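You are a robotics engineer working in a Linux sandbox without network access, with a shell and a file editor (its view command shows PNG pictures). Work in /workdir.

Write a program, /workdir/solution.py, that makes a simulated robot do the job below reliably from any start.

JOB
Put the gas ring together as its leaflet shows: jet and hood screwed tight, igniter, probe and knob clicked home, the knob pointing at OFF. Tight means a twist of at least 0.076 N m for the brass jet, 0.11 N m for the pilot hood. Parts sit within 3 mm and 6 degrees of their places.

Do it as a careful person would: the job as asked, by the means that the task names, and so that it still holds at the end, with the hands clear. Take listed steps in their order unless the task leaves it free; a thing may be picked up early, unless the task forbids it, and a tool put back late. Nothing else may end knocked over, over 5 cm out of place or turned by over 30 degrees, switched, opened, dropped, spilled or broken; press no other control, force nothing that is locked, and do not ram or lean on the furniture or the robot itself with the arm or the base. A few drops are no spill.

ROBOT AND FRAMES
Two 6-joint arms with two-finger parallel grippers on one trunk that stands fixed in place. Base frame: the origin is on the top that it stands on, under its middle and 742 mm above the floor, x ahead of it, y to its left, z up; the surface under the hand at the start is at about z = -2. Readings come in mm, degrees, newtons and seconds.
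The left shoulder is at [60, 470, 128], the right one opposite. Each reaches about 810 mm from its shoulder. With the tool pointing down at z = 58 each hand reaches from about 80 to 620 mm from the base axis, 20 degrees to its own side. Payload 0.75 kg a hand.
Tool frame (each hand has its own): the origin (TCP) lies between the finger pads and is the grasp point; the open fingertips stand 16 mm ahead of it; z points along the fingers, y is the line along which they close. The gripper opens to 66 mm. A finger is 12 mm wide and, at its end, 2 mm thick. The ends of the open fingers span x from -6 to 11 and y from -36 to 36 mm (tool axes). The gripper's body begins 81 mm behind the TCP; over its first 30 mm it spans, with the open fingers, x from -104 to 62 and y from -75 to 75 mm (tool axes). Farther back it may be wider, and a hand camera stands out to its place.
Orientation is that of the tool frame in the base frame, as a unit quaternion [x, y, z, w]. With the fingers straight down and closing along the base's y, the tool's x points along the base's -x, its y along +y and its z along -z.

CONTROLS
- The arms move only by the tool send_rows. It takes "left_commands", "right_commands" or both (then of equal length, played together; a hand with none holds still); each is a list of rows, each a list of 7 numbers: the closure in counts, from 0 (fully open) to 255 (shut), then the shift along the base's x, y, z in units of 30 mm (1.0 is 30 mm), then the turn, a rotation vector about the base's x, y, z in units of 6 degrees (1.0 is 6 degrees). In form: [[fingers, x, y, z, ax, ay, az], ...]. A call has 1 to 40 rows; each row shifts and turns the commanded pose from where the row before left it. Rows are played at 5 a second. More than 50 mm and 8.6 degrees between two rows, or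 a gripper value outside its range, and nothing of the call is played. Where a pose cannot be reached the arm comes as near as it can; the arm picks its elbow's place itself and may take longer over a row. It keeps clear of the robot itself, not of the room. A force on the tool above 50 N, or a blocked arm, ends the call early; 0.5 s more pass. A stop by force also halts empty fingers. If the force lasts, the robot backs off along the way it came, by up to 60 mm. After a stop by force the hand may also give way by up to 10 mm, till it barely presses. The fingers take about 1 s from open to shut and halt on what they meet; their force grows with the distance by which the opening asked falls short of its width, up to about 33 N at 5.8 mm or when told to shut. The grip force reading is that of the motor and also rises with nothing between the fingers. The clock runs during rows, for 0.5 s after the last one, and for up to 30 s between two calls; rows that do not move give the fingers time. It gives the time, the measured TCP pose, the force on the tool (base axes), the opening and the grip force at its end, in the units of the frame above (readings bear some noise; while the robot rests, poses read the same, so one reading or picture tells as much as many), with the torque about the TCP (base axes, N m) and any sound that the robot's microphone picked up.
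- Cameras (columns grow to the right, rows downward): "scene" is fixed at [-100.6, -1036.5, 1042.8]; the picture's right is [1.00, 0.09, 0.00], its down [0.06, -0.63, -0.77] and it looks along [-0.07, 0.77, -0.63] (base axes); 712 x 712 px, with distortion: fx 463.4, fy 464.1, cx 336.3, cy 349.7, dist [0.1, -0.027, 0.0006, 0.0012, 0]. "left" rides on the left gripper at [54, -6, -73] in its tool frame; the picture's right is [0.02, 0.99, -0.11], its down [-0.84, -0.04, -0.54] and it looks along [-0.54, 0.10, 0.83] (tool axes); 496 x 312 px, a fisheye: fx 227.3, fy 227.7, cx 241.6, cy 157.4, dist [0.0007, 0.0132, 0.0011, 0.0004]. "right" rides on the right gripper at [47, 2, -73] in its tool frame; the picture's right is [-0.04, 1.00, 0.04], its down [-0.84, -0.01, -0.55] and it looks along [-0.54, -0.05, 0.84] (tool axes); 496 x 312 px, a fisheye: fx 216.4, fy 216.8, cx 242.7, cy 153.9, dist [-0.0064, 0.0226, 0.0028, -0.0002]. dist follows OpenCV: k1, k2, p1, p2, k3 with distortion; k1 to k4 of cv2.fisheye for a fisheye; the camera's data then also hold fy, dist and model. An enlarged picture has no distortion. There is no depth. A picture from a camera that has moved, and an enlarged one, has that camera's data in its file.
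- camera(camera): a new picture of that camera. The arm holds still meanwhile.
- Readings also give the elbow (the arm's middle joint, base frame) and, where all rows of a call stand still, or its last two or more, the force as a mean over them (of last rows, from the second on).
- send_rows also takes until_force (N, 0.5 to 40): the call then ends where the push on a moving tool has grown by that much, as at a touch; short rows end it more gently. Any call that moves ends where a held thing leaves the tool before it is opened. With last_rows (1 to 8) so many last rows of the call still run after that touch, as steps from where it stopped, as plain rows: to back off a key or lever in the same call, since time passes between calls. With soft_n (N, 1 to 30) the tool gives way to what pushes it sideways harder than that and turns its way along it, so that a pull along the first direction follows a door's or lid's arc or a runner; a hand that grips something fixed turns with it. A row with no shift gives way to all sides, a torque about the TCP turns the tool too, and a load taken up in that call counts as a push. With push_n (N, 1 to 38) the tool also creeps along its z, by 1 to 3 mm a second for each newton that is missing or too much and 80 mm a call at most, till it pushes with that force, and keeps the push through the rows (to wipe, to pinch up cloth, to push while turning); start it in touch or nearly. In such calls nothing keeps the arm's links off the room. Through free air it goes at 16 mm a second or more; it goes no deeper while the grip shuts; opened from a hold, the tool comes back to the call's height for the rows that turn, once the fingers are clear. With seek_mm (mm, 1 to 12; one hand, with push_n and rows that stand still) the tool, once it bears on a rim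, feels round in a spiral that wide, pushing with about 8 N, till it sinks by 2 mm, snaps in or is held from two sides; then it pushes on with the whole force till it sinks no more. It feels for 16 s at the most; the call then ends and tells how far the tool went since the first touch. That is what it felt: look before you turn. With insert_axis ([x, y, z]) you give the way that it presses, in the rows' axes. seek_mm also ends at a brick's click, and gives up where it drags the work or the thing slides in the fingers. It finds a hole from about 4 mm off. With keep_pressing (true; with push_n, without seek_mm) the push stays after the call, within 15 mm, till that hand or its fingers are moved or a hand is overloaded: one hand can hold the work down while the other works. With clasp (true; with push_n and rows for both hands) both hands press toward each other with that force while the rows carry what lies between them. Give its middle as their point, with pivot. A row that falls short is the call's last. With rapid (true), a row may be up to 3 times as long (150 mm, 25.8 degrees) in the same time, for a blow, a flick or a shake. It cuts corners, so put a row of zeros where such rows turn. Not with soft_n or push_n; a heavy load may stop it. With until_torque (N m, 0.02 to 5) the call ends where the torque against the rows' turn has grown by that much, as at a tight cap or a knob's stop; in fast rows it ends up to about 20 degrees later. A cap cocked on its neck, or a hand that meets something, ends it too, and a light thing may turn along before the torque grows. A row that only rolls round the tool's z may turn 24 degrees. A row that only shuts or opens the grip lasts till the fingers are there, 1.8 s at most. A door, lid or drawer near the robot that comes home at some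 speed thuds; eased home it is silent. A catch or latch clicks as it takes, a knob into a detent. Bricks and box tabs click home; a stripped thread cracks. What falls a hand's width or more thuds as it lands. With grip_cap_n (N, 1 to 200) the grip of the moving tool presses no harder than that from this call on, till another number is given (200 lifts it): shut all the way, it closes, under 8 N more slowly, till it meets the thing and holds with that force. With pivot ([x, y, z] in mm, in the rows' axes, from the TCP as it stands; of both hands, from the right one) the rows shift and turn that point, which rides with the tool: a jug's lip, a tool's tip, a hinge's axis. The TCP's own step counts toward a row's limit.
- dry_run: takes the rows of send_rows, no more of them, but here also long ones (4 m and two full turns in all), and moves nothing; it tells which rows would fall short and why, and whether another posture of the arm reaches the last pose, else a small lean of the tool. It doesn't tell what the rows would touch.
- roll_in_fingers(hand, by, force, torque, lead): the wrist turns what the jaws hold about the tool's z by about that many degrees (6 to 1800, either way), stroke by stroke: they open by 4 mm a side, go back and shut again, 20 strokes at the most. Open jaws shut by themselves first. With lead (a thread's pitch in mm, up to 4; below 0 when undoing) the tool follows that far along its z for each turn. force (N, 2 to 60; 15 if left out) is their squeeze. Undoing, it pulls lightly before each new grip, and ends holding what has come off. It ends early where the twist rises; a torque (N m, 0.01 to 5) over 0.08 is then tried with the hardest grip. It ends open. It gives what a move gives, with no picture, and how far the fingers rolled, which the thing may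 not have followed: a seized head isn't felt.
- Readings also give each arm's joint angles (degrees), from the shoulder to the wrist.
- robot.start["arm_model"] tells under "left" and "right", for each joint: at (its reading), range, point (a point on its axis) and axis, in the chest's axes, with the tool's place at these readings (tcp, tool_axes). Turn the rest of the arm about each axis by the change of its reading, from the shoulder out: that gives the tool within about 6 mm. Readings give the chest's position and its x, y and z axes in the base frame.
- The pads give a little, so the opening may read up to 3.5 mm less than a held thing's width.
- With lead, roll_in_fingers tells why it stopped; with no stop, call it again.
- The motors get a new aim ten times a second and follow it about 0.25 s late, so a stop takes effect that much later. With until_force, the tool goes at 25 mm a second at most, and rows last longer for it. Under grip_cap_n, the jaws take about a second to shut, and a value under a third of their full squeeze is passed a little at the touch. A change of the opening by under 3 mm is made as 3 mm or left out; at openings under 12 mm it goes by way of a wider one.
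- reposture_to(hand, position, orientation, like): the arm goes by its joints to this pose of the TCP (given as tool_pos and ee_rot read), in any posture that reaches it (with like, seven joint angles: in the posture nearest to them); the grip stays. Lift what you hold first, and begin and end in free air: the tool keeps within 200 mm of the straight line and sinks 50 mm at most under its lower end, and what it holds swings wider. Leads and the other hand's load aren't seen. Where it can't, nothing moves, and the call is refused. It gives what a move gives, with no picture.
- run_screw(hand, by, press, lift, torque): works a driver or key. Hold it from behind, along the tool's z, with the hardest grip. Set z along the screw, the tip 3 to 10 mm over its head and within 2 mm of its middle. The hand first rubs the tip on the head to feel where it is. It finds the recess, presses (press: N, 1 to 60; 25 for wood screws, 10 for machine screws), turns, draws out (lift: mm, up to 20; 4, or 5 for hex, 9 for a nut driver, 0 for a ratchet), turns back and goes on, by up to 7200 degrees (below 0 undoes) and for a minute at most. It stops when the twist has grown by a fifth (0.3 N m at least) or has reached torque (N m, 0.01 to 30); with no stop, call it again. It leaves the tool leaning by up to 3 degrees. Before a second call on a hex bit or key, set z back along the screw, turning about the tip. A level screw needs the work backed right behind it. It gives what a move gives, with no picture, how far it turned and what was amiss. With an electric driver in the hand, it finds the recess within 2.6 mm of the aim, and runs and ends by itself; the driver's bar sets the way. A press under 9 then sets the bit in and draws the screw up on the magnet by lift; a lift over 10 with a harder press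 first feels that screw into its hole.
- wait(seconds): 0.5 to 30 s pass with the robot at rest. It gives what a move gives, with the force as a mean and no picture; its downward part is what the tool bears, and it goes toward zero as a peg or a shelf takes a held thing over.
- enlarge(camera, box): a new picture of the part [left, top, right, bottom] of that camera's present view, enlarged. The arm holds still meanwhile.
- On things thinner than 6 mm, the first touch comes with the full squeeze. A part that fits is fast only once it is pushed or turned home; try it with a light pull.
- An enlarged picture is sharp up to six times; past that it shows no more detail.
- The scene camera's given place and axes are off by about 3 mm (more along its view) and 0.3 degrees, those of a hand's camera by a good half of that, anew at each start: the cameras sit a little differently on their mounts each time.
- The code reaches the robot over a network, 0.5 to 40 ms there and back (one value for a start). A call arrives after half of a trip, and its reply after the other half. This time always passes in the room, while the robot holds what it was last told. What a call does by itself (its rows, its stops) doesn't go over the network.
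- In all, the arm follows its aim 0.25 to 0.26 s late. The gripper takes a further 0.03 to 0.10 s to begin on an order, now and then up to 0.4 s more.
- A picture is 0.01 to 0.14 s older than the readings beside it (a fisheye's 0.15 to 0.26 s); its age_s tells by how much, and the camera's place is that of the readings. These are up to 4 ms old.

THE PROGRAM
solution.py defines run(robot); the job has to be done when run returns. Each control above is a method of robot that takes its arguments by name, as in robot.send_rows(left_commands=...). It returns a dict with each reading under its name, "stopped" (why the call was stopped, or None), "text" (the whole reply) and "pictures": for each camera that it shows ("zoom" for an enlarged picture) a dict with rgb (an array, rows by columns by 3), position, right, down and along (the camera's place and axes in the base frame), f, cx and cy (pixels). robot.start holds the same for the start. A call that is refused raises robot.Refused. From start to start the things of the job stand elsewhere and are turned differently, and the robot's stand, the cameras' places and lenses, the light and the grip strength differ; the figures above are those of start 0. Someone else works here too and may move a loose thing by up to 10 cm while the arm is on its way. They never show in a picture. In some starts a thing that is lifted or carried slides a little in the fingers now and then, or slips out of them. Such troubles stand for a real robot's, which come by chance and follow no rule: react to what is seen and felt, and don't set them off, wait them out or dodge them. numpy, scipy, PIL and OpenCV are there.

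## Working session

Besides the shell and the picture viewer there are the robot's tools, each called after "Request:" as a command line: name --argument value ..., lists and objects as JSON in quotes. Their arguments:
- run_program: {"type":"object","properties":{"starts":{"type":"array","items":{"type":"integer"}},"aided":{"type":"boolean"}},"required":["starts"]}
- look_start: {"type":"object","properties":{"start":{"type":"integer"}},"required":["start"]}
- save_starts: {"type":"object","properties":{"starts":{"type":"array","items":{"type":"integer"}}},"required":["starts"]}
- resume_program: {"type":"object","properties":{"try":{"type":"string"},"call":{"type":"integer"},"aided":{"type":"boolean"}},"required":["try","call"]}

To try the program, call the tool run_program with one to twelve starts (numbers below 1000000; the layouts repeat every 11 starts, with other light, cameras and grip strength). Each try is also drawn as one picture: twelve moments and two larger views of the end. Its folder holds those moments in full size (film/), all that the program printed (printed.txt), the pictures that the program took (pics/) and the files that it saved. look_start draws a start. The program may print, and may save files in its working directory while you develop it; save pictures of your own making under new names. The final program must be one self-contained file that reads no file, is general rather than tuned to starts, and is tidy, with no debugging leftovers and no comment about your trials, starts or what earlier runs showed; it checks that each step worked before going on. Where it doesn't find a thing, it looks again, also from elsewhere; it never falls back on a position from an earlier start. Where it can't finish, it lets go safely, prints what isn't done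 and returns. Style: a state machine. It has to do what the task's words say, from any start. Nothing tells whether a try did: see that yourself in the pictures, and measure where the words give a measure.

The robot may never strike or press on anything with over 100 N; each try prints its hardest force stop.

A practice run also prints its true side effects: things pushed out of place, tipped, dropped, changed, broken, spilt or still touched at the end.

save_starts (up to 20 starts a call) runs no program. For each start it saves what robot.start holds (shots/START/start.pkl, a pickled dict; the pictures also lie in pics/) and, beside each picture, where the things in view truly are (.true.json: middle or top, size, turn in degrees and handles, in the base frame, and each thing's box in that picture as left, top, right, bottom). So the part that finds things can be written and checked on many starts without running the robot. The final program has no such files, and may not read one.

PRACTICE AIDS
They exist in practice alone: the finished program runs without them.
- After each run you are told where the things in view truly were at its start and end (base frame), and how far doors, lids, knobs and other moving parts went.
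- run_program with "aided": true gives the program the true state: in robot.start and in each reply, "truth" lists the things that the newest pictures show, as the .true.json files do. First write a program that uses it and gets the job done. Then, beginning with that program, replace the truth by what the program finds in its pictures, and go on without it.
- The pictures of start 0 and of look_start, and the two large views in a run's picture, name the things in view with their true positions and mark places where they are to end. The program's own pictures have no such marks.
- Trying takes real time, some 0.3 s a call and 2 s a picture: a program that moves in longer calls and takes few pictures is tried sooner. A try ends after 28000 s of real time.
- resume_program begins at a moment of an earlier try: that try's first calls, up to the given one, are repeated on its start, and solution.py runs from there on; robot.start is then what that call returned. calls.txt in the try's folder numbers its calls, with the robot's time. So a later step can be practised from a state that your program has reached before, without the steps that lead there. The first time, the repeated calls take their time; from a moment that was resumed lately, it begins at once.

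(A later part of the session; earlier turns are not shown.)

```bash
cd /workdir && cat src/a_geom.py src/b_models.py
```

```text
"""Assemble the gas ring with two soft arms.

The program is a state machine (class Job).  It rests on four layers:
models of the parts, edge-based vision that fits these models to pictures,
arms that calibrate themselves against the gas ring's body, and a planner
that picks grasps and paths on a height map of the table.
Lengths are in mm, angles in radians unless a name says otherwise.
"""
import itertools
from collections import Counter, namedtuple
from contextlib import suppress
from functools import cache, cached_property, partial

import cv2
import numpy as np
from numpy.linalg import inv, norm
from scipy import ndimage
from scipy.optimize import least_squares
from scipy.spatial import ConvexHull
from scipy.spatial.transform import Rotation

DEG = np.pi / 180
UP = np.array([0.0, 0.0, 1.0])


class Trouble(Exception):
    """A step did not work out."""


# ---------------------------------------------------------------- geometry

def turn(axis, angle):
    """Poses (4 x 4) turned about axis 0, 1 or 2; angle may be an array."""
    T = np.zeros(np.shape(angle) + (4, 4)) + np.eye(4)
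    i, j = (axis + 1) % 3, (axis + 2) % 3
    T[..., i, i] = T[..., j, j] = np.cos(angle)
    T[..., j, i] = np.sin(angle)
    T[..., i, j] = -T[..., j, i]
    return T


def rx(degrees):
    return turn(0, np.multiply(degrees, DEG))


def ry(degrees):
    return turn(1, np.multiply(degrees, DEG))


def rz(degrees):
    return turn(2, np.multiply(degrees, DEG))


def shift(x=0.0, y=0.0, z=0.0):
    T = np.eye(4)
    T[:3, 3] = x, y, z
    return T


def exp(x):
    """The pose for a shift and a rotation vector."""
    T = shift(*x[:3])
    T[:3, :3] = cv2.Rodrigues(np.array(x[3:], float))[0]
    return T


def log(T):
    return np.r_[T[:3, 3], Rotation.from_matrix(T[:3, :3]).as_rotvec()]


def apply(T, points):
    """Points (n x 3) carried by one pose or by a stack of poses."""
    return np.asarray(points) @ np.swapaxes(T[..., :3, :3], -1, -2) + T[..., None, :3, 3]


def angle_deg(a, b):
    return np.arccos(np.clip(np.sum(a * b, -1), -1, 1)) / DEG


def level(T):
    """The pose set upright."""
    return shift(*T[:3, 3]) @ turn(2, np.arctan2(T[1, 0], T[0, 0]))


WORLD = np.eye(4)
DOWN = ry(180)

# -------------------------------------------------------------- kinematics

UPPER_ARM = (59.55, 0.0, 300.0)
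FOREARM = 300.0
HAND = 199.72
LOWER_LIMITS = np.array([-170, -90, 30, -120, 20, -168]) * DEG
UPPER_LIMITS = np.array([170, 66, 165, 120, 122, 168]) * DEG


def links(shoulder, q):
    """Elbow frame and tool pose for joint angles q (..., 6)."""
    q = np.moveaxis(np.asarray(q), -1, 0)
    elbow = shift(*shoulder) @ turn(2, q[0]) @ turn(1, q[1]) @ shift(*UPPER_ARM) @ turn(1, q[2] - np.pi / 2)
    wrist = elbow @ shift(FOREARM) @ turn(0, q[3]) @ turn(1, q[4]) @ turn(0, q[5])
    return elbow, wrist @ shift(HAND) @ ry(90)


def solve(shoulder, T):
    """Joint angles (elbow up) for tool poses; a pose out of reach gives a straight elbow."""
    w = T[..., :3, 3] - HAND * T[..., :3, 2] - shoulder
    a, b, d = norm(UPPER_ARM), FOREARM, norm(w, axis=-1)
    kink = np.arctan2(UPPER_ARM[0], UPPER_ARM[2])
    q0 = np.arctan2(w[..., 1], w[..., 0])
    q1 = np.arccos(w[..., 2] / d) - kink - np.arccos(np.clip((a * a + d * d - b * b) / (2 * a * d), -1, 1))
    q2 = kink + np.arccos(np.clip((d * d - a * a - b * b) / (2 * a * b), -1, 1))
    M = turn(1, np.pi / 2 - q1 - q2) @ turn(2, -q0) @ T @ ry(-90)
    return np.stack([q0, q1, q2, np.arctan2(M[..., 1, 0], -M[..., 2, 0]),
                     np.arccos(np.clip(M[..., 0, 0], -1, 1)), np.arctan2(M[..., 0, 1], M[..., 0, 2])], -1)


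def jacobian(shoulder, q):
    """Shift and turn of the tool (base axes) for each joint."""
    T = links(shoulder, q)[1]
    D = (links(shoulder, q + 1e-6 * np.eye(6))[1] - T) / 1e-6
    W = D[:, :3, :3] @ T[:3, :3].T
    return np.vstack([D[:, :3, 3].T, W[:, 2, 1], W[:, 0, 2], W[:, 1, 0]])
# ------------------------------------------------------------------ shapes

def circle(radius, z, n, centre=(0, 0)):
    a = np.arange(n) * 2 * np.pi / n
    return np.c_[centre[0] + radius * np.cos(a), centre[1] + radius * np.sin(a), z + 0 * a]


def rectangle(a, b, z):
    return np.array([[a, b, z], [-a, b, z], [-a, -b, z], [a, -b, z]], float)


def box(xs, ys, zs):
    return np.array(list(itertools.product(xs, ys, zs)), float)


class Shape:
    """A rigid thing: samples of its edges and round outlines, and its convex solids."""

    def __init__(self, *hulls):
        self.edges = np.zeros((0, 6))  # point, direction
        self.limbs = np.zeros((0, 9))  # centre, axis, radius, taper, side
        self.hulls = list(hulls)

    def line(self, a, b, n):
        step = np.subtract(b, a)
        t = (np.arange(n)[:, None] + 0.7) / (n + 0.4)
        self.edges = np.vstack([self.edges, np.c_[a + t * step, 0 * t + step / norm(step)]])

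    def loop(self, corners, n):
        for a, b in zip(corners, np.roll(corners, -1, 0)):
            self.line(a, b, n)

    def ring(self, radius, z, n, centre=(0, 0)):
        self.edges = np.vstack([self.edges, np.c_[circle(radius, z, n, centre), np.cross(UP, circle(1, 0, n))]])

    def rod(self, a, b, r0, r1, n):
        step = np.subtract(b, a)
        for t, side in itertools.product((np.arange(n) + 0.5) / max(n, 1), (-1, 1)):
            limb = [*(a + t * step), *(step / norm(step)), r0 + t * (r1 - r0), (r1 - r0) / norm(step), side]
            self.limbs = np.vstack([self.limbs, limb])

    def lathe(self, profile, n, centre=(0, 0)):
        for radius, z in profile:
            self.ring(radius, z, n, centre)
        for (r0, z0), (r1, z1) in zip(profile, profile[1:]):
            self.rod((*centre, z0), (*centre, z1), r0, r1, int((z1 - z0) / 2.6))
        self.hulls.append(np.vstack([circle(radius, z, 20, centre) for radius, z in profile]))

    def prism(self, low, high, n, m):
        self.loop(low, n)
        self.loop(high, n)
        for a, b in zip(low, high):
            self.line(a, b, m)
        self.hulls.append(np.vstack([low, high]))

    def join(self, other, T):
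        """Add another shape, carried (and perhaps scaled) by T."""
        scale = norm(T[:3, 0])
        R = T[:3, :3].T / scale
        e, m = other.edges, other.limbs
        self.edges = np.vstack([self.edges, np.c_[apply(T, e[:, :3]), e[:, 3:] @ R]])
        self.limbs = np.vstack([self.limbs, np.c_[apply(T, m[:, :3]), m[:, 3:6] @ R, m[:, 6] * scale, m[:, 7:]]])
        self.hulls += [apply(T, hull) for hull in other.hulls]
        return self

    def scaled(self, scale):
        return Shape().join(self, np.diag([scale, scale, scale, 1]))

    @cached_property
    def planes(self):
        return [np.unique(np.round(ConvexHull(hull).equations, 5), axis=0) for hull in self.hulls]

    @cached_property
    def corners(self):
        return np.vstack(self.hulls)

    @cached_property
    def middle(self):
        return (self.corners.min(0) + self.corners.max(0)) / 2

    @cached_property
    def radius(self):
        return norm(self.corners - self.middle, axis=1).max()

    def skin(self, spacing):
        """Points on the surface, about that far apart."""
        points = [self.corners]
        for hull in self.hulls:
            for triangle in hull[ConvexHull(hull).simplices]:
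                n = int(2 * np.ptp(triangle, axis=0).max() / spacing) + 1
                points.append(np.array([(i, j, n - i - j) for i in range(n + 1) for j in range(n + 1 - i)]) @ triangle / n)
        points = np.vstack(points)
        return points[np.unique(np.round(points / spacing), axis=0, return_index=True)[1]]

    def outline(self, eye):
        """Points and directions of all edges as seen from the eye, and which of them exist."""
        centre, axis, radius, taper, side = np.split(self.limbs, [3, 6, 7, 8], axis=1)
        height = ((eye - centre) * axis).sum(1, keepdims=True)
        out = eye - centre - height * axis
        distance = norm(out, axis=1, keepdims=True) + 1e-9
        c = np.clip((radius + taper * height) / distance, -1, 1)
        normal = (c * out + side * np.sqrt(1 - c * c) * np.cross(axis, out)) / distance
        return (np.vstack([self.edges[:, :3], centre + radius * normal]),
                np.vstack([self.edges[:, 3:], axis + taper * normal]),
                np.r_[np.ones(len(self.edges), bool), abs(c[:, 0]) < 0.9])

    def holds(self, points, grow):
        return np.any([(points @ planes[:, :3].T + planes[:, 3] < grow).all(1) for planes in self.planes], axis=0)

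    def hides(self, eye, points, grow):
        hidden = np.zeros(len(points), bool)
        for planes in self.planes:
            slope = (points - eye) @ planes[:, :3].T + 1e-9
            t = (grow - planes[:, :3] @ eye - planes[:, 3]) / slope
            hidden |= np.where(slope < 0, t, 0).max(1, initial=0) < np.where(slope > 0, t, 1).min(1, initial=1)
        return hidden


# The gas ring at its nominal size.  Each thing's origin is the middle of its
# foot; the body's is on the burner's axis, with x toward the knob.
DECK = 32.0
BUSH = 21.97
SPINDLE = (128.07, -18.71)
PEG = 38.45
SOCKETS = [rz(a) @ shift(100, 0, DECK) for a in (45, 135, 225, 315)]


def body_shape():
    s = Shape()
    s.lathe([(40.25, 0), (40.25, 3.6), (38.37, 5.7)], 48)
    s.prism(rectangle(11.96, 11.96, 5.7), rectangle(11.96, 11.96, 13.13), 6, 1)
    s.loop(rectangle(10.82, 10.82, 14.78), 6)
    s.hulls.append(np.vstack([rectangle(11.96, 11.96, 13.13), rectangle(10.82, 10.82, 14.78)]))
    s.lathe([(3.58, 14.78), (3.58, 21.5), (2.6, 22.27)], 8)
    for x in (-BUSH, BUSH):
        s.lathe([(6.71, 5.7), (6.71, 14.96)], 20, (x, -BUSH))
        s.ring(4.29, 14.96, 10, (x, -BUSH))
    for socket in shift(z=-DECK) @ SOCKETS:
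        s.prism(apply(socket, rectangle(11.65, 8.85, 0)), apply(socket, rectangle(11.65, 8.85, 16.75)), 7, 5)
    s.lathe([(13.03, 0), (13.03, 3.64)], 32, SPINDLE)
    s.lathe([(3.68, 3.64), (3.68, 14.5), (2.58, 15.55)], 8, SPINDLE)
    for x in (-1.43, 1.43):
        s.line((SPINDLE[0] + x, 0.46, 0), (SPINDLE[0] + x, 21.84, 0), 8)
    rim = rectangle(126.15, 93.4, -4.5) + (32.65, 0, 0)
    for a, b in zip(rim, np.roll(rim, -1, 0)):
        s.rod(a, b, 4.5, 4.5, 14)
    s.hulls.append(np.vstack([rim + 4.49 * UP, box((-98, 163.3), (-97.9, 97.9), (-4.5, -DECK))]))
    return Shape().join(s, shift(z=DECK))


def turned_shape(*profile):
    s = Shape()
    s.lathe(profile, 32)
    return s


def knob_mark():
    s = Shape()
    for y in (-1.45, 1.45):
        s.line((4, y, 21.85), (15.8, y, 21.85), 10)
    return s


def head_holes():
    s = Shape()
    for centre in circle(8.1, 0, 12)[:, :2]:
        s.ring(0.88, 18.05, 6, centre)
    return s


def pin_shape():
    s = Shape()
    s.lathe([(3.0, 0), (3.0, 6.43)], 12)
    s.lathe([(5.8, 6.43), (5.8, 38.1), (3.8, 42.2)], 20)
    s.lathe([(1.88, 42.2), (1.14, 53.5)], 8)
    return s


def collar_shape():
    s = Shape()
    s.prism(rectangle(16.82, 16.82, 0), rectangle(16.82, 16.82, 37.2), 10, 8)
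    s.loop(rectangle(13.67, 13.67, 37.2), 8)
    return s


def dish_shape():
    s = Shape()
    for radius, z, n in ((77.43, 22.4, 90), (74.58, 22.4, 90), (43.89, 9.53, 60), (40.96, 9.53, 60)):
        s.ring(radius, z, n)
    wall = box((74.8, 77.4), (0,), (1, 22.3))
    floor = np.array([(41.5, 0, 0), (41.5, 0, 6), (75, 0, 10), (75, 0, 1)])
    for section, a in itertools.product((wall, floor), range(0, 360, 20)):
        s.hulls.append(np.vstack(apply(rz([a, a + 20]), section)))
    return s


def cross_shape():
    s = Shape(box((-12, 12), (-12, 12), (0, 5.8)))
    for T in rz([0, 90, 180, 270]):
        s.lathe([(12.6, 8.9), (12.6, 16.74)], 20, PEG * T[:2, 0])
        s.lathe([(7.37, 16.74), (7.37, 23.67), (6.09, 25.26)], 16, PEG * T[:2, 0])
        s.hulls.append(apply(T, box((16, 28), (-6, 6), (6, 16.3))))
        for y, z in itertools.product((-6, 6), (6, 16.3)):
            s.line(*apply(T, [(16.5, y, z), (27, y, z)]), 3)
    s.lathe([(17.6, 5.8), (17.6, 15.0), (15.2, 17.2)], 32)
    s.lathe([(8.3, 17.2), (8.3, 36.3)], 16)
    s.lathe([(2.7, 36.3), (2.7, 41.6), (1.77, 42.6)], 8)
    return s


def support_shape():
    s = Shape()
    s.prism(rectangle(7.45, 4.54, 0), rectangle(7.45, 4.54, 72.7), 0, 12)
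    s.loop(rectangle(7.45, 4.54, 0), 10)
    side = np.array([(7.45, 0, 72.7), (7.45, 0, 83.5), (3.95, 0, 87), (-48.7, 0, 87), (-48.7, 0, 81.1), (-7.45, 0, 72.7)])
    faces = [side + (0, y, 0) for y in (-4.54, 4.54)]
    for k, (along, across) in enumerate(((2, 4), (1, 6), (9, 6), (2, 10), (8, 6))):
        for face in faces:
            s.line(face[k], face[k + 1], along)
        s.line(side[k] - (0, 3.6, 0), side[k] + (0, 3.6, 0), across)
    s.hulls.append(np.vstack(faces))
    return s


FINGER = np.vstack([box((-6, 11), (0, 2.5), (16,)), box((-11, 15), (1, 10), (0,)),
                    box((-27, 30), (3.8, 29), (-45,)), box((-20, 20), (5.3, 32), (-69,))])
PALM = Shape(box((-18, 20), (-78, 78), (-69, -95)), box((-118, -35), (-26, 26), (-92, -137)),
             box((-36, 30), (-30, 30), (-95, -230)), box((20, 70), (-22, 22), (-60, -100)))


def finger_shape(opening):
    return Shape(*[(FINGER + (0, opening / 2, 0)) * (1, side, 1) for side in (-1, 1)])


@cache
def hand_skin(opening):
    """Points on the hand, set forward by a margin."""
    return np.vstack([finger_shape(opening).skin(5) + UP, PALM.skin(11) + 6 * UP])


# ---------------------------------------------------------- kinds of parts

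PAD = np.array([0.0, 0.0, 10.0])  # where the fingertips hold a part (tool frame)
TILTS = range(-50, 51, 10)


def pinch(point, heading, tilt):
    """The tool's pose on a part; a tilt above 0 lifts the camera's side."""
    return shift(*point) @ rz(heading) @ ry(tilt) @ DOWN @ shift(*-PAD)


def tip_drop(tilt):
    """How high the pads must be for the fingertips to clear the surface."""
    return 2 + np.max(apply(ry(tilt), FINGER[:4] - PAD)[:, 2])


def lying_grasps(z, heading, width, depth):
    """Grasps of a part that lies on its side; a corner of the fingertips goes that far past its axis."""
    grasps = []
    for tilt in (-140, -130, -90, -50, -40, 40, 50, 90, 130, 140):
        grasp, side = pinch((0, 0, z), 0, tilt), -np.sign(tilt)
        excess = np.max(side * apply(grasp, FINGER[:4])[:, 0]) - depth
        grasps.append((rz(heading) @ shift(-side * max(excess, 0)) @ grasp, width, 4))
    return grasps


def round_grasps(width, height, least=0.0, headings=(0,)):
    """Grasps across a low part, from above, from below and from the side: (pose, width, cost)."""
    grasps = []
    for heading, tilt in itertools.product(headings, TILTS):
        z = max(least, tip_drop(tilt))
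        grasps.append((pinch((0, 0, z), heading, tilt), width, 0))
        grasps.append((pinch((0, 0, height - z), heading, tilt + 180), width, 1))
    return grasps + [grasp for heading in headings for grasp in lying_grasps(0.7 * height, heading, width, width / 2 - 2)]


def pin_grasps():
    upright = [(pinch((0, 0, z), 0, tilt), 11.6, cost) for tilt in TILTS for z, cost in ((22, 0), (30, 0.5))]
    return upright + lying_grasps(27, 0, 11.6, 4.4)


def support_grasps():
    """Low grasps from which the camera sees the foot cost least."""
    shape, foot, grasps = support_shape(), box((-7.45, 7.45), (0,), (0,)), []
    for heading, tilt, (z, cost) in itertools.product((0, 180), TILTS, ((48, 0), (58, 1), (70, 2.5))):
        eyes = apply(pinch((0, 0, z), heading, [tilt - 8, tilt, tilt + 8]), [(50, 0, -73)])[:, 0]
        blind = sum(shape.hides(eye, foot, -0.1).all() for eye in eyes)
        grasps.append((pinch((0, 0, z), heading, tilt), 9.1, cost + 2.5 * blind))
    return grasps + lying_grasps(46, 90, 14.9, 3.3) + lying_grasps(46, 270, 14.9, 3.3)


# Ranges of log(red / green), log(blue / green) and log(green), less those of the table.
TABLE = (-0.09, -0.08, -1.2), (0.075, 0.075, 0.8)
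CREAM = (0.15, -0.42, -0.8), (0.68, 0.1, 2)  # the body's enamel and the wooden rack
BRASS = (0.1, -2, -0.7), (0.75, -0.2, 2)
COPPER = (0.5, -2, -1.6), (2, -0.12, 0.4)
RED = (0.65, -0.6, -2), (3, 0.6, 1)


def grey(darkest, brightest):
    return (0.06, -0.16, darkest), (0.45, 0.4, brightest)


class Kind:
    """A sort of part.

    opening: of the jaws on the way to it.  depth: how far it slides on after
    the first touch.  hover: the height over its seat from which it is let down.
    proud: how high it may stand before it is fastened.  folds: its symmetry
    about z.  rests: the ways it can lie.  marks: fine edges, tried at each spin.
    """

    def __init__(self, scale, name, shape, colour, grasps, opening, depth, hover,
                 proud=0, folds=24, rests=(0, 180, 90), marks=Shape(), spins=(0,)):
        self.name, self.colour, self.opening = name, colour, opening
        self.shape = shape.scaled(scale)
        self.marked = shape.scaled(scale).join(marks.scaled(scale), WORLD)
        self.depth, self.hover, self.proud = depth * scale, hover * scale, proud * scale
        self.entered = 0.6 * self.proud + 0.4 * self.depth  # lower than this over its seat, it has found its way in
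        self.turns, self.spins = rz(np.arange(folds) * 360 / folds), rz(spins)
        self.grasps, self.widths, self.costs = (np.array(column, float) for column in zip(*grasps))
        self.grasps[:, :3, 3] += (scale - 1) * apply(self.grasps, [PAD])[:, 0]
        self.widths *= scale
        self.rests = [shift(z=-apply(R, self.shape.corners)[:, 2].min()) @ R for R in rx(rests)]
        self.skin = self.shape.skin(6)
        core = np.vstack([0.4 * hull.mean(0) + 0.6 * hull for hull in self.shape.hulls if np.ptp(hull[:, 0]) > 8 * scale])
        self.core = core[np.linspace(0, len(core) - 1, 14).astype(int)]

    @property
    def round(self):
        return len(self.turns) > 4

    def attitudes(self, rest, step=10):
        """The headings of a way of lying that give different outlines."""
        span = 360 if abs(rest[2, 2]) < 0.9 else 1 if self.round or len(self.spins) > 1 else 360 // len(self.turns)
        return rz(range(0, span, step)) @ shift(*-apply(rest, [self.shape.middle])[0, :2]) @ rest

    def nearest(self, pose, other):
        """Of the poses that look like pose, the one that is turned least from the other."""
        alike = pose @ self.turns
        return alike[(alike[:, :3, 0] @ other[:3, 0]).argmax()]


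def make_kinds(scale):
    kind = partial(Kind, scale)
    pin = dict(shape=pin_shape(), grasps=pin_grasps(), opening=32, depth=7.4, hover=22, proud=2.5, rests=(0, 90))
    kinds = [
        kind("jet", turned_shape((8.8, 0), (8.8, 12.7), (6.14, 15.1)), BRASS, round_grasps(17.6, 15.1, 9.5),
             opening=36, depth=7.5, hover=22, proud=4.5),
        kind("igniter", colour=grey(-0.1, 2), **pin),
        kind("probe", colour=COPPER, **pin),
        kind("collar", collar_shape(), ((0.02, -0.16, -3), (0.45, 0.4, 0.7)), round_grasps(33.6, 37.2, 30),
             opening=52, depth=9.1, hover=66, folds=4),
        kind("dish", dish_shape(), grey(-3, 0.4), [(pinch((0, y, 19.5), 0, t), 2.9, 0) for y in (-76, 76) for t in (-10, 0, 10)],
             opening=18, depth=5.7, hover=76, rests=(0,)),
        kind("cross", cross_shape(), ((0.09, -2, -1), (0.6, 0.4, 0.7)),
             [(pinch((0, 0, 26 + abs(t) / 12), 45, t), 16.6, 0) for t in TILTS],
             opening=32, depth=5.8, hover=30, folds=4, rests=(0,)),
        kind("head", turned_shape((14.15, 0), (14.15, 14.7), (12.23, 17.8)), grey(-0.9, 0.6), round_grasps(28.2, 17.8, 9),
             opening=44, depth=8.5, hover=23, marks=head_holes(), spins=range(-15, 15, 5)),
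        kind("hood", turned_shape((11.05, 0), (11.05, 11.15), (8.42, 13.8)), grey(-0.3, 2), round_grasps(22.1, 13.8, 8.7),
             opening=38, depth=10, hover=25, proud=3.8),
        kind("support", support_shape(), grey(-3, 0.05), support_grasps(),
             opening=25, depth=16.7, hover=31, folds=1, rests=(0, 90, -90)),
        kind("knob", turned_shape((17.7, 0), (16.28, 19.6)), RED, round_grasps(34.2, 21, 11, range(0, 360, 15)),
             opening=52, depth=11.9, hover=26, proud=7, folds=1, marks=knob_mark(), spins=range(0, 360, 3)),
    ]
    return {kind.name: kind for kind in kinds}
```

```bash
cd /workdir && cat src/c_vision.py src/e_plan.py
```

```text
# ------------------------------------------------------------------ vision

Fit = namedtuple("Fit", "pose score information")


def spread(pose, shifts, degrees, frame=None):
    """Covariance, in a thing's own axes, of its errors along and about the axes of a frame (upright by default)."""
    T = inv(pose) @ (shift(*pose[:3, 3]) if frame is None else frame)
    A = np.kron(np.eye(2), T[:3, :3])
    A[:3, 3:] = np.cross(T[:3, 3], T[:3, :3].T).T
    A *= np.r_[shifts, np.multiply(degrees, DEG)]
    return A @ A.T


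def camera_pose(data):
    T = shift(*data["position"])
    T[:3, :3] = Rotation.from_matrix(np.c_[data["right"], data["down"], data["along"]]).as_matrix()
    return T


class Picture:
    """An enlarged (pinhole) picture of a hand camera."""

    def __init__(self, data, arm):
        self.arm, self.camera_read = arm, camera_pose(data)
        self.f, self.centre = data["f"], np.array([data["cx"], data["cy"]])
        self.rgb = data["rgb"]
        self.fingers = finger_shape(arm.width)
        self.update()

    def smooth(self):
        return cv2.GaussianBlur(self.rgb.astype(np.float32) + 25, (0, 0), 0.8)

    def update(self):
        """Take the camera's pose from the arm's present calibration."""
        arm = self.arm
        self.tool = arm.tool_at(solve(arm.shoulder, self.camera_read @ inv(arm.given_mount)))
        self.camera = self.tool @ arm.mount
        self.view = inv(self.camera)

    def project(self, points):
        X = apply(self.view, points)
        return self.f * X[..., :2] / np.maximum(X[..., 2:], 1e-3) + self.centre

    def shows(self, points, screens=()):
        """Which points lie in the picture and are hidden neither by the fingers nor by a (shape, pose) screen."""
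        pixels = self.project(points)
        shown = (pixels > 3).all(1) & (pixels < np.array(self.rgb.shape[1::-1]) - 4).all(1)
        for shape, pose in [(self.fingers, self.tool), *screens]:
            back = inv(pose)
            shown[shown] = ~shape.hides((back @ self.camera)[:3, 3], apply(back, points[shown]), 0.4)
        return shown

    def samples(self, shape, pose, screens=()):
        """The visible edge points of a shape, their pixels and their normals in the picture."""
        eye = (inv(pose) @ self.camera)[:3, 3]
        points, directions, seen = shape.outline(eye)
        pixels = self.project(apply(pose, points))
        tangents = self.project(apply(pose, points + 0.01 * directions)) - pixels
        length = norm(tangents, axis=1)
        seen &= length * norm(points - eye, axis=1) > 0.002 * self.f
        seen[seen] = ~shape.hides(eye, points[seen], -0.08)
        seen[seen] = self.shows(apply(pose, points[seen]), screens)
        return points[seen], pixels[seen], tangents[seen, ::-1] * (-1, 1) / length[seen, None]

    def edges_near(self, pixels, normals, reach):
        """Offsets and strengths of the picture's edges along each normal."""
        steps = np.arange(-reach - 2, reach + 3)
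        smooth, colour = self.smooth(), 0
        for aside in range(-2, 3):
            at = (pixels + aside * normals[:, ::-1] * (1, -1))[:, None] + steps[:, None] * normals[:, None]
            colour += cv2.remap(smooth, at.astype(np.float32), None, cv2.INTER_LINEAR, borderMode=cv2.BORDER_REPLICATE)
        contrast = norm(np.log(colour[:, 3:-1] / colour[:, 1:-3]), axis=2)
        slope = norm(colour[:, 2:] - colour[:, :-2], axis=2)
        a, b, c = slope[:, :-2], slope[:, 1:-1], slope[:, 2:]
        peak = (b > a) & (b >= c) & (contrast > 0.05)
        offsets = steps[2:-2] + np.where(peak, 0.5 * (a - c) / np.minimum(a - 2 * b + c, -1e-9), 0)
        return offsets, peak * contrast ** 2 / (contrast ** 2 + 0.15 ** 2)

    def fit(self, shape, prior, covariance, start=None, screens=(), reach=12):
        """Draw a shape's edges onto the picture's, by soft matches that are narrowed step by step."""
        pose, pull = prior if start is None else start, inv(covariance)
        stages = ((reach, reach / np.array([2, 2, 3, 3, 4])), (6, (2.5, 2, 1.5, 1.5, 1.2)), (3, (1, 0.9, 0.8, 0.8)))
        for span, sigmas in stages:
            points, pixels, normals = self.samples(shape, pose, screens)
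            if len(points) < 8:
                return Fit(prior, 0.0, pull)
            offsets, strength = self.edges_near(pixels, normals, span)
            for sigma in sigmas:
                gaps = offsets - ((self.project(apply(pose, points)) - pixels) * normals).sum(1, keepdims=True)
                match = strength * np.exp(-0.5 * (gaps / sigma) ** 2)
                total = match.sum(1) + 1e-9
                weight = total / (total + 0.15)
                T = self.view @ pose
                X = apply(T, points)
                slope = (np.c_[normals, -(normals * X[:, :2]).sum(1) / X[:, 2]] * self.f / X[:, 2:]) @ T[:3, :3]
                J = np.c_[slope, np.cross(points, slope)] / sigma
                information = J.T @ (J * weight[:, None]) + pull
                push = J.T @ (weight * (match * gaps).sum(1) / total / sigma) - pull @ log(inv(prior) @ pose)
                pose = pose @ exp(np.linalg.solve(information, push))
        return Fit(pose, weight.sum() / (len(weight) + 4), information)

    CELL = 3

    @cached_property
    def edge_maps(self):
        """Coarse maps of edge strength for twelve directions."""
        gx, gy = (cv2.Sobel(np.log(self.smooth()), cv2.CV_32F, i, 1 - i) / 4 for i in (1, 0))
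        a, b, power = (gx * gx - gy * gy).sum(2), 2 * (gx * gy).sum(2), (gx * gx + gy * gy).sum(2) + 1e-9
        maps = []
        for k in np.arange(12, dtype=np.float32) * np.pi / 6:
            edge = np.maximum((a * np.cos(k) + b * np.sin(k)) / power, 0) ** 3 * power / (power + 0.12 ** 2)
            edge = cv2.dilate(edge, np.ones((self.CELL, self.CELL)))[::self.CELL, ::self.CELL]
            maps.append(cv2.GaussianBlur(edge, (0, 0), 0.7))
        return np.array(maps)

    @cached_property
    def tints(self):
        """Coarse maps of log(red / green), log(blue / green) and log(green)."""
        levels = np.log(cv2.GaussianBlur(self.rgb.astype(np.float32) + 10, (0, 0), 1.3))[::self.CELL, ::self.CELL]
        return np.dstack([levels[..., ::2] - levels[..., 1:2], levels[..., 1]])

    def cells(self, points):
        """Rows and columns of points in the coarse maps."""
        pixels = np.clip(np.round(self.project(points) / self.CELL), 0, np.array(self.tints.shape[1::-1]) - 1).astype(int)
        return pixels[..., 1], pixels[..., 0]

    @cached_property
    def clear(self):
        """A coarse map of where neither a finger nor the picture's border is."""
        mask = np.zeros(self.tints.shape[:2], np.uint8)
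        mask[1:-1, 1:-1] = 1
        for hull in self.fingers.hulls:
            corners = np.clip(self.project(apply(self.tool, hull[:12])) / self.CELL, -9000, 9000)
            cv2.fillConvexPoly(mask, cv2.convexHull(corners.astype(np.int32)), 0)
        return mask > 0

    def share(self, colour, points):
        """How many of the points (..., n, 3) have that colour."""
        at = self.cells(points)
        tints = self.tints[at] - self.arm.table_tint
        return (((tints > colour[0]) & (tints < colour[1])).all(-1) & self.clear[at]).mean(-1)

    def halo(self, points, margin=4.0):
        """Points just outside the outline that these points have in the picture."""
        ray = points.mean(0) - self.camera[:3, 3]
        ways = np.cross(ray, circle(1, 0, 14) @ self.camera[:3, :3].T)
        ways /= norm(ways, axis=1, keepdims=True)
        return points[(points @ ways.T).argmax(0)] + margin * ways

    def vote(self, shape, pose, shifts, screens=()):
        """The best of these shifts of a shape by its outline: (score, pose)."""
        points, _, normals = self.samples(shape, shift(*shifts.mean(0)) @ pose, screens)
        some = slice(None, None, len(points) // 150 + 1)
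        directions = np.round(np.arctan2(normals[some, 1], normals[some, 0]) * 12 / np.pi).astype(int) % 12
        at = self.cells(apply(pose, points[some]) + shifts[:, None])
        votes = (self.edge_maps[directions, *at] * self.clear[at]).sum(1) / (len(directions) + 10)
        return votes.max(), shift(*shifts[votes.argmax()]) @ pose

    def search(self, shape, poses, reach_mm, screens=()):
        """Slide a shape's outlines over the picture; gives (score, pose) for each pose, the best first."""
        r = min(int(reach_mm * self.f / norm((poses[0] - self.camera)[:3, 3]) / self.CELL) + 1, 90)
        maps = np.pad(self.edge_maps, ((0, 0), (r, r + 1), (r, r + 1)))
        found = []
        for pose in poses:
            _, pixels, normals = self.samples(shape, pose, screens)
            votes = np.zeros((2 * r + 1, 2 * r + 1), np.float32)
            directions = np.round(np.arctan2(normals[:, 1], normals[:, 0]) * 12 / np.pi).astype(int) % 12
            for (x, y), k in zip(np.round(pixels / self.CELL).astype(int), directions):
                votes += maps[k, y:y + 2 * r + 1, x:x + 2 * r + 1]
            step = (np.array(np.unravel_index(votes.argmax(), votes.shape))[::-1] - r) * self.CELL
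            depth = apply(self.view @ pose, [shape.middle])[0, 2]
            found.append((votes.max() / (len(pixels) + 10), shift(*self.camera[:3, :2] @ step * depth / self.f) @ pose))
        return sorted(found, key=lambda item: -item[0])

    def match(self, kind, guesses, reach_mm, shifts, degrees, frame=None, screens=()):
        """The best fit of a part near some guesses, of which the first is the likeliest."""
        poses = [guess @ spin for guess in guesses for spin in kind.spins]
        first = self.search(kind.marked, poses[:len(kind.spins)], reach_mm, screens)[:2]
        others = self.search(kind.marked, poses[len(kind.spins):], reach_mm, screens)[:3] if len(guesses) > 1 else []
        fits = []
        for k, (_, start) in enumerate(first + others):
            prior = min(poses, key=lambda pose: norm(pose[:3, :3] - start[:3, :3]))
            fit = self.fit(kind.marked, prior, spread(prior, shifts, degrees, frame), start, screens, 9)
            fits.append((fit.score + 0.03 * (k < len(first)), fit))
        best = max(fits, key=lambda item: item[0])[1]
        if kind.round:
            spin = inv(best.pose) @ guesses[0]
            best = best._replace(pose=best.pose @ turn(2, np.arctan2(spin[1, 0] - spin[0, 1], spin[0, 0] + spin[1, 1])))
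        return best

    def detail(self, points):
        """Pixels per mm on some points; 0 where the picture does not show them."""
        X = apply(self.view, points).mean(0)
        return (self.clear[self.cells(points)].mean() > 0.7) * self.f / np.sqrt(norm(X) * abs(X[2]))


def table_tint(pictures):
    """The table is the greenest large thing in view."""
    tints = np.vstack([picture.tints[picture.clear] for picture in pictures])
    rough = np.median(tints[tints[:, 0] < np.percentile(tints[:, 0], 20)], axis=0)
    return np.median(tints[abs(tints - rough)[:, :2].max(1) < 0.06], axis=0)


def best_pictures(pictures, points, count):
    """The pictures that show some points best, each from another place."""
    rays = [picture.camera[:3, 3] - points.mean(0) for picture in pictures]
    merits = [picture.detail(points) * np.sqrt(abs(ray[2]) / norm(ray)) for picture, ray in zip(pictures, rays)]
    chosen = []
    for i in np.argsort(merits)[::-1]:
        if merits[i] > max(0.5, 0.45 * max(merits)) and all(norm(rays[i] - rays[k]) > 20 for k in chosen):
            chosen.append(i)
    return [pictures[i] for i in chosen[:count]]


def locate(picture, shape, guess, reach_mm):
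    """Fit a large shape whose pose is known only roughly."""
    poses = [guess @ rz(a) @ shift(z=z) for a in range(-9, 10, 3) for z in (-14, 0, 14)]
    starts = [pose for _, pose in picture.search(shape, poses, reach_mm)[:3]]
    for _ in range(2):
        best = max((picture.fit(shape, T, spread(T, [20] * 3, [8] * 3)) for T in starts), key=lambda fit: fit.score)
        starts = [best.pose]
    return best


def find_body(shape, pictures):
    """The best fit of the body in pictures whose cameras need not be calibrated."""
    deck = box(np.linspace(-82, 148, 7), (-84, -48, 48, 84), (DECK,))
    around = np.vstack([box((-125, 190), (-60, 0, 60), (10,)), box((-50, 32, 115), (-125, 125), (10,))])
    grid, headings = box(range(40, 620, 15), range(-450, 620, 15), (0,)), rz(range(0, 180, 10))
    guesses = []
    for picture in pictures:
        merits = np.array([picture.share(CREAM, apply(T, deck) + grid[:, None])
                           + picture.share(TABLE, apply(T, around) + grid[:, None]) / 2 for T in headings])
        i, k = np.unravel_index(merits.argmax(), merits.shape)
        pose = shift(*grid[k]) @ headings[i]
        guesses.append((merits.max() * min(1, picture.detail(apply(pose, deck)) + 0.5), picture, pose))
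    guesses.sort(key=lambda guess: -guess[0])
    return max((locate(picture, shape, pose @ flip, 40) for _, picture, pose in guesses[:5]
                for flip in (WORLD, shift(66) @ rz(180))), key=lambda fit: fit.score)


PATCH = box(range(-24, 24, 2), range(-24, 24, 2), (0,))


def candidates(kind, pictures, patches, attitudes, grounds):
    """Places on some patches with the colour and outline of a part: (votes, pose, picture), the best first."""
    hits = []
    for patch in patches:
        for picture in best_pictures(pictures, patch + PATCH[::35] + kind.shape.middle * UP, 3):
            if not picture.share(kind.colour, apply(shift(*patch) @ attitudes[0], kind.core) + PATCH[::5, None]).any():
                continue
            for pose in shift(*patch) @ attitudes:
                shifts = PATCH[picture.share(kind.colour, apply(pose, kind.core) + PATCH[:, None]) > 0.55]
                halos = picture.halo(apply(pose, kind.shape.corners)) + shifts[:, None]
                shifts = shifts[sum(picture.share(colour, halos) for colour in grounds) > 0.25]
                if len(shifts):
                    hits.append((*picture.vote(kind.shape, pose, shifts), picture))
    return sorted(hits, key=lambda hit: -hit[0])


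def confirm(kind, pose, pictures, grounds, screens):
    """Try a part's pose on those pictures in which nothing hides it; gives their scores and a better pose."""
    scores = []
    for picture in pictures:
        if picture.shows(apply(pose, kind.core), screens).mean() < 0.6:
            continue
        start = picture.search(kind.shape, [pose], 5, screens)[0][1]
        fit = picture.fit(kind.shape, pose, spread(pose, (5, 5, 0.5), (0.5, 0.5, 5)), start, screens, 6)
        pose = fit.pose if fit.score > 0.4 else pose
        halo = picture.halo(apply(fit.pose, kind.shape.corners))
        scores.append(fit.score * min(1, 0.3 + picture.share(kind.colour, apply(fit.pose, kind.core)))
                      * min(1, 0.55 + 0.6 * sum(picture.share(colour, halo) for colour in grounds)))
    return scores, pose


def detect(kind, pictures, patches, attitudes, grounds, screens, tries):
    """Look for a kind of part that lies on surfaces of some colours; gives (score, pose), the best first."""
    found, tried = [], []
    for _, pose, picture in candidates(kind, pictures, patches, attitudes, grounds):
        fresh = sum(norm(pose[:3, 3] - other) < 14 for other in tried) < 2
        if len(found) < tries and fresh and picture.shows(apply(pose, kind.core), screens).mean() > 0.6:
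            tried.append(pose[:3, 3])
            views = [picture, *best_pictures(pictures, apply(pose, kind.shape.corners), 3)[::-1]]
            scores, pose = confirm(kind, pose, views, grounds, screens)
            found.append((sum(scores) / max(len(scores), 2.2), pose))
    return sorted(found, key=lambda item: -item[0])
# ---------------------------------------------------------------- planning

STAND_OFF = 42.0  # of the hand before it goes in for a grasp
REACH = 590.0  # from the shoulder to the wrist, while travelling
LEAFLET_SLOPE = 1.75  # it leans back on a stand at the table's far side


def disc(radius):
    return cv2.getStructuringElement(cv2.MORPH_ELLIPSE, (2 * radius + 1,) * 2)


class Terrain:
    """A height map of the table, with copies that are grown sideways by rising margins."""

    CELL, CORNER, SIZE = 2.0, np.array([-200, -760]), np.array([520, 800])

    def __init__(self, chart, hulls):
        heights = np.maximum(chart, self.paint(hulls), dtype=np.float32)
        self.maps = np.array([cv2.dilate(heights, disc(radius)).ravel() for radius in (0, 1, 2, 4, 8)])

    @classmethod
    def cells(cls, points):
        return np.clip(np.round((points[..., :2] - cls.CORNER) / cls.CELL), 0, cls.SIZE - 1).astype(np.int32)

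    @classmethod
    def places(cls):
        return np.dstack([*(np.indices(cls.SIZE) * cls.CELL + cls.CORNER[:, None, None]), np.zeros(cls.SIZE)])

    @classmethod
    def paint(cls, hulls):
        heights = np.full(cls.SIZE, -99, np.float32)
        for hull in sorted(hulls, key=lambda corners: corners[:, 2].max()):
            cv2.fillConvexPoly(heights, cv2.convexHull(cls.cells(hull)[:, ::-1].copy()), hull[:, 2].max())
        return heights

    @classmethod
    def uncharted(cls):
        """What is allowed for before the table has been looked at."""
        return np.clip(LEAFLET_SLOPE * (cls.places()[..., 0] - 490), 100, 260).astype(np.float32)

    @classmethod
    def carve(cls, pictures, table, known, racked):
        """Chart the things that have no model: wherever a picture shows bare table, the line of sight is free."""
        places = cls.places()
        heights = np.full(cls.SIZE, 110, np.float32)
        for z in (0, 12, 25, 40, 60, 85):
            unsure = heights > z
            free = sum(p.share(TABLE, places[unsure, None] + (table + z) * UP) for p in pictures)
            heights[unsure] = np.where(free > (z > 0), z, heights[unsure])
        heights = cv2.medianBlur(heights, 5)
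        x, bare = places[..., 0], heights == 0
        near, far = np.where(bare, x, 999).min(0), np.where(bare, x, 0).max(0)
        wall = np.percentile(far[bare.any(0)], 85)
        far = ndimage.minimum_filter1d(ndimage.median_filter(np.where(far > 440, far, wall), 61), 25)
        heights[(x < near) | (cv2.dilate(cls.paint(known), disc(5)) > table)] = 0
        if racked:
            rack = cls.paint([np.vstack(racked)]) > table
            heights[rack] = np.minimum(heights[rack], 20)
        heights = np.minimum(heights, 4 * cls.CELL * cv2.distanceTransform((heights > 0).astype(np.uint8), cv2.DIST_L2, 5))
        heights = cv2.morphologyEx(heights, cv2.MORPH_OPEN, disc(5))
        beyond = np.where(far < wall - 90, np.minimum(LEAFLET_SLOPE * (x - far), 260), 900)
        return np.where(x > wall + 30, 900, np.where(x > far, beyond, heights)).astype(np.float32)

    def crowding(self, points):
        """A cost for each cloud of points: 0 with ample room, infinite in collision."""
        index = self.cells(points) @ (self.SIZE[1], 1)
        touched = sum((points[..., 2] < heights[index]).any(-1) for heights in self.maps)
        return np.array([0, 0.4, 1.5, 3, 6, np.inf])[touched]


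def hold_costs(arm, tools, opening, lift, terrain):
    """What it costs to take or leave a part at each of these tool poses."""
    lean = angle_deg(tools[..., :3, 2], -UP)
    glance = angle_deg((tools @ arm.mount)[..., :3, 2], -UP)
    cost = arm.strain(tools) + arm.strain(tools @ shift(z=-STAND_OFF)) / 2 + arm.strain(shift(z=lift) @ tools) / 2
    cost += np.where(lean > 56, np.inf, lean / 25 + (lean / 35) ** 2) + np.maximum(glance - 40, 0) / 15
    able = np.isfinite(cost)
    cost[able] += terrain.crowding(apply(tools[able], hand_skin(opening)))
    return cost


def raised(arm, T, height, reach):
    """Joint angles for the tool pose lifted to that height, and drawn in till the wrist is within reach."""
    if height <= T[2, 3] and reach == REACH:
        return arm.joints(T)
    T = shift(z=height - T[2, 3]) @ T
    wrist = T[:3, 3] - HAND * T[:3, 2] - arm.shoulder
    excess = max(0, 1 - np.sqrt(max(reach ** 2 - wrist[2] ** 2, 200 ** 2)) / norm(wrist[:2]))
    return np.clip(arm.joints(shift(*-excess * wrist[:2]) @ T), LOWER_LIMITS - 5 * DEG, UPPER_LIMITS + 2 * DEG)


def between(a, b, n):
    """Joint angles from a to b in about n steps, the first and the last half as long."""
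    return a + np.r_[(np.arange(n) + 0.5) / n, 1][:, None] * (b - a)


def find_path(arm, goal, terrain, load):
    """Joint angles that take the hand, and the points load (tool frame), up and over to above a pose."""
    skin = np.vstack([hand_skin(20)[::2], hand_skin(66)[::2], load])
    low = max(arm.tool[2, 3], goal[2, 3])
    options = []
    for reach, height in itertools.product((REACH, 420), np.arange(low, max(low, 290) + 1, 15)):
        vias = [raised(arm, T, height, r) for T, r in ((arm.tool, REACH), (arm.tool, reach), (goal, reach), (goal, REACH))]
        path, cost = list(arm.line(arm.tool, arm.tool_at(vias[0]), 25)), 0
        for a, b in zip(vias, vias[1:]):
            if (a != b).any():
                n = int(max(norm((arm.tool_at(b) - arm.tool_at(a))[:3, 3]) / 38, abs(b - a).max() / (8 * DEG))) + 1
                path += list(between(a, b, n))
                cost = max(cost, terrain.crowding(apply(arm.tool_at(between(a, b, 3 * n)), skin) - 11 * UP).max())
        options.append((cost, -height, path))
        if cost < 1:
            break
    return min(options, key=lambda option: option[:2])[2]


def viewpoints(arm, point, distances, terrain):
    """Tool poses, clear of everything, from which the camera sees a point over its fingers."""
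    cameras = np.array([shift(*point) @ rz(heading) @ ry(180 - slant) @ rz(roll) @ shift(z=-distance) @ rx(-12)
                        for heading in range(0, 360, 45) for slant in (12, 30, 46)
                        for roll in range(0, 360, 45) for distance in distances])
    tools = cameras @ inv(arm.mount)
    tools = tools[(arm.strain(tools) < 0.6) & (angle_deg(tools[:, :3, 2], -UP) < 48)]
    return tools[terrain.crowding(apply(tools, hand_skin(66)[::3]) - 25 * UP) == 0]


def varied(arm, tools, count):
    """Some of these tool poses whose joint angles differ widely, in the order of the wrist's roll."""
    q = arm.joints(tools) * (2, 2, 2, 1.5, 1.5, 0.8)
    gap = norm(q - arm.q * (2, 2, 2, 1.5, 1.5, 0.8), axis=1)
    chosen = []
    for _ in range(min(count, len(tools))):
        chosen.append(gap.argmax())
        gap = np.minimum(gap, norm(q - q[chosen[-1]], axis=1))
    return tools[sorted(chosen, key=lambda i: -q[i, 5] * np.copysign(1, arm.q[5]))]


def resight(picture, shape, body, scale):
    """Fit the nominal body where it looks as the true one should by the present calibration."""
    picture.update()
    expected = picture.view @ body
    expected[:3, 3] /= scale
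    return locate(picture, shape, picture.camera @ expected, 8)


def calibrate(arms, sightings, body):
    """Find the arms' joint offsets and camera mounts from sightings (picture, fit) of the nominal body.

    Gives the body's pose and scale, and the root mean square of the weighted residuals.
    """
    least = max(0.5, 0.85 * np.median([fit.score for _, fit in sightings] or [0]))
    sightings = [(picture, picture.view @ fit.pose, fit.information) for picture, fit in sightings if fit.score > least]
    if any(sum(picture.arm is arm for picture, _, _ in sightings) < 3 for arm in arms):
        raise Trouble("too few pictures show the body")
    noise = np.diag(np.r_[[0.25] * 3, [0.06 * DEG] * 3] ** 2)
    weights = [inv(np.linalg.cholesky(inv(information) + noise)) for _, _, information in sightings]
    sigma = np.r_[[2.5 * DEG] * 6, [2.0] * 3, [0.25 * DEG] * 3, [1.5] * 3, [0.5 * DEG] * 3]
    for arm in arms:
        arm.given_mount = exp(np.mean(arm.mounts_read, axis=0))
    heading = np.arctan2(body[1, 0], body[0, 0])

    def adopt(x):
        for arm, errors in zip(arms, x[5:].reshape(2, 18) * sigma):
            arm.offsets, arm.mount = errors[:6], arm.given_mount @ exp(errors[6:12])
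            arm.stand = shift(*arm.shoulder) @ exp(errors[12:]) @ shift(*-arm.shoulder)
        return shift(*(body[:2, 3] + 40 * x[:2]), 10 * x[2]) @ turn(2, heading + 0.2 * x[3]), 1 + 0.06 * x[4]

    def residuals(x):
        pose, scale = adopt(x)
        out = []
        for (picture, seen, _), weight in zip(sightings, weights):
            picture.update()
            expected = picture.view @ pose
            expected[:3, 3] /= scale
            out.append(weight @ log(inv(seen) @ expected))
        return np.r_[np.ravel(out), x]

    best = least_squares(residuals, np.zeros(41), loss="soft_l1", f_scale=2.0).x
    return *adopt(best), np.sqrt(np.mean(residuals(best) ** 2))
```

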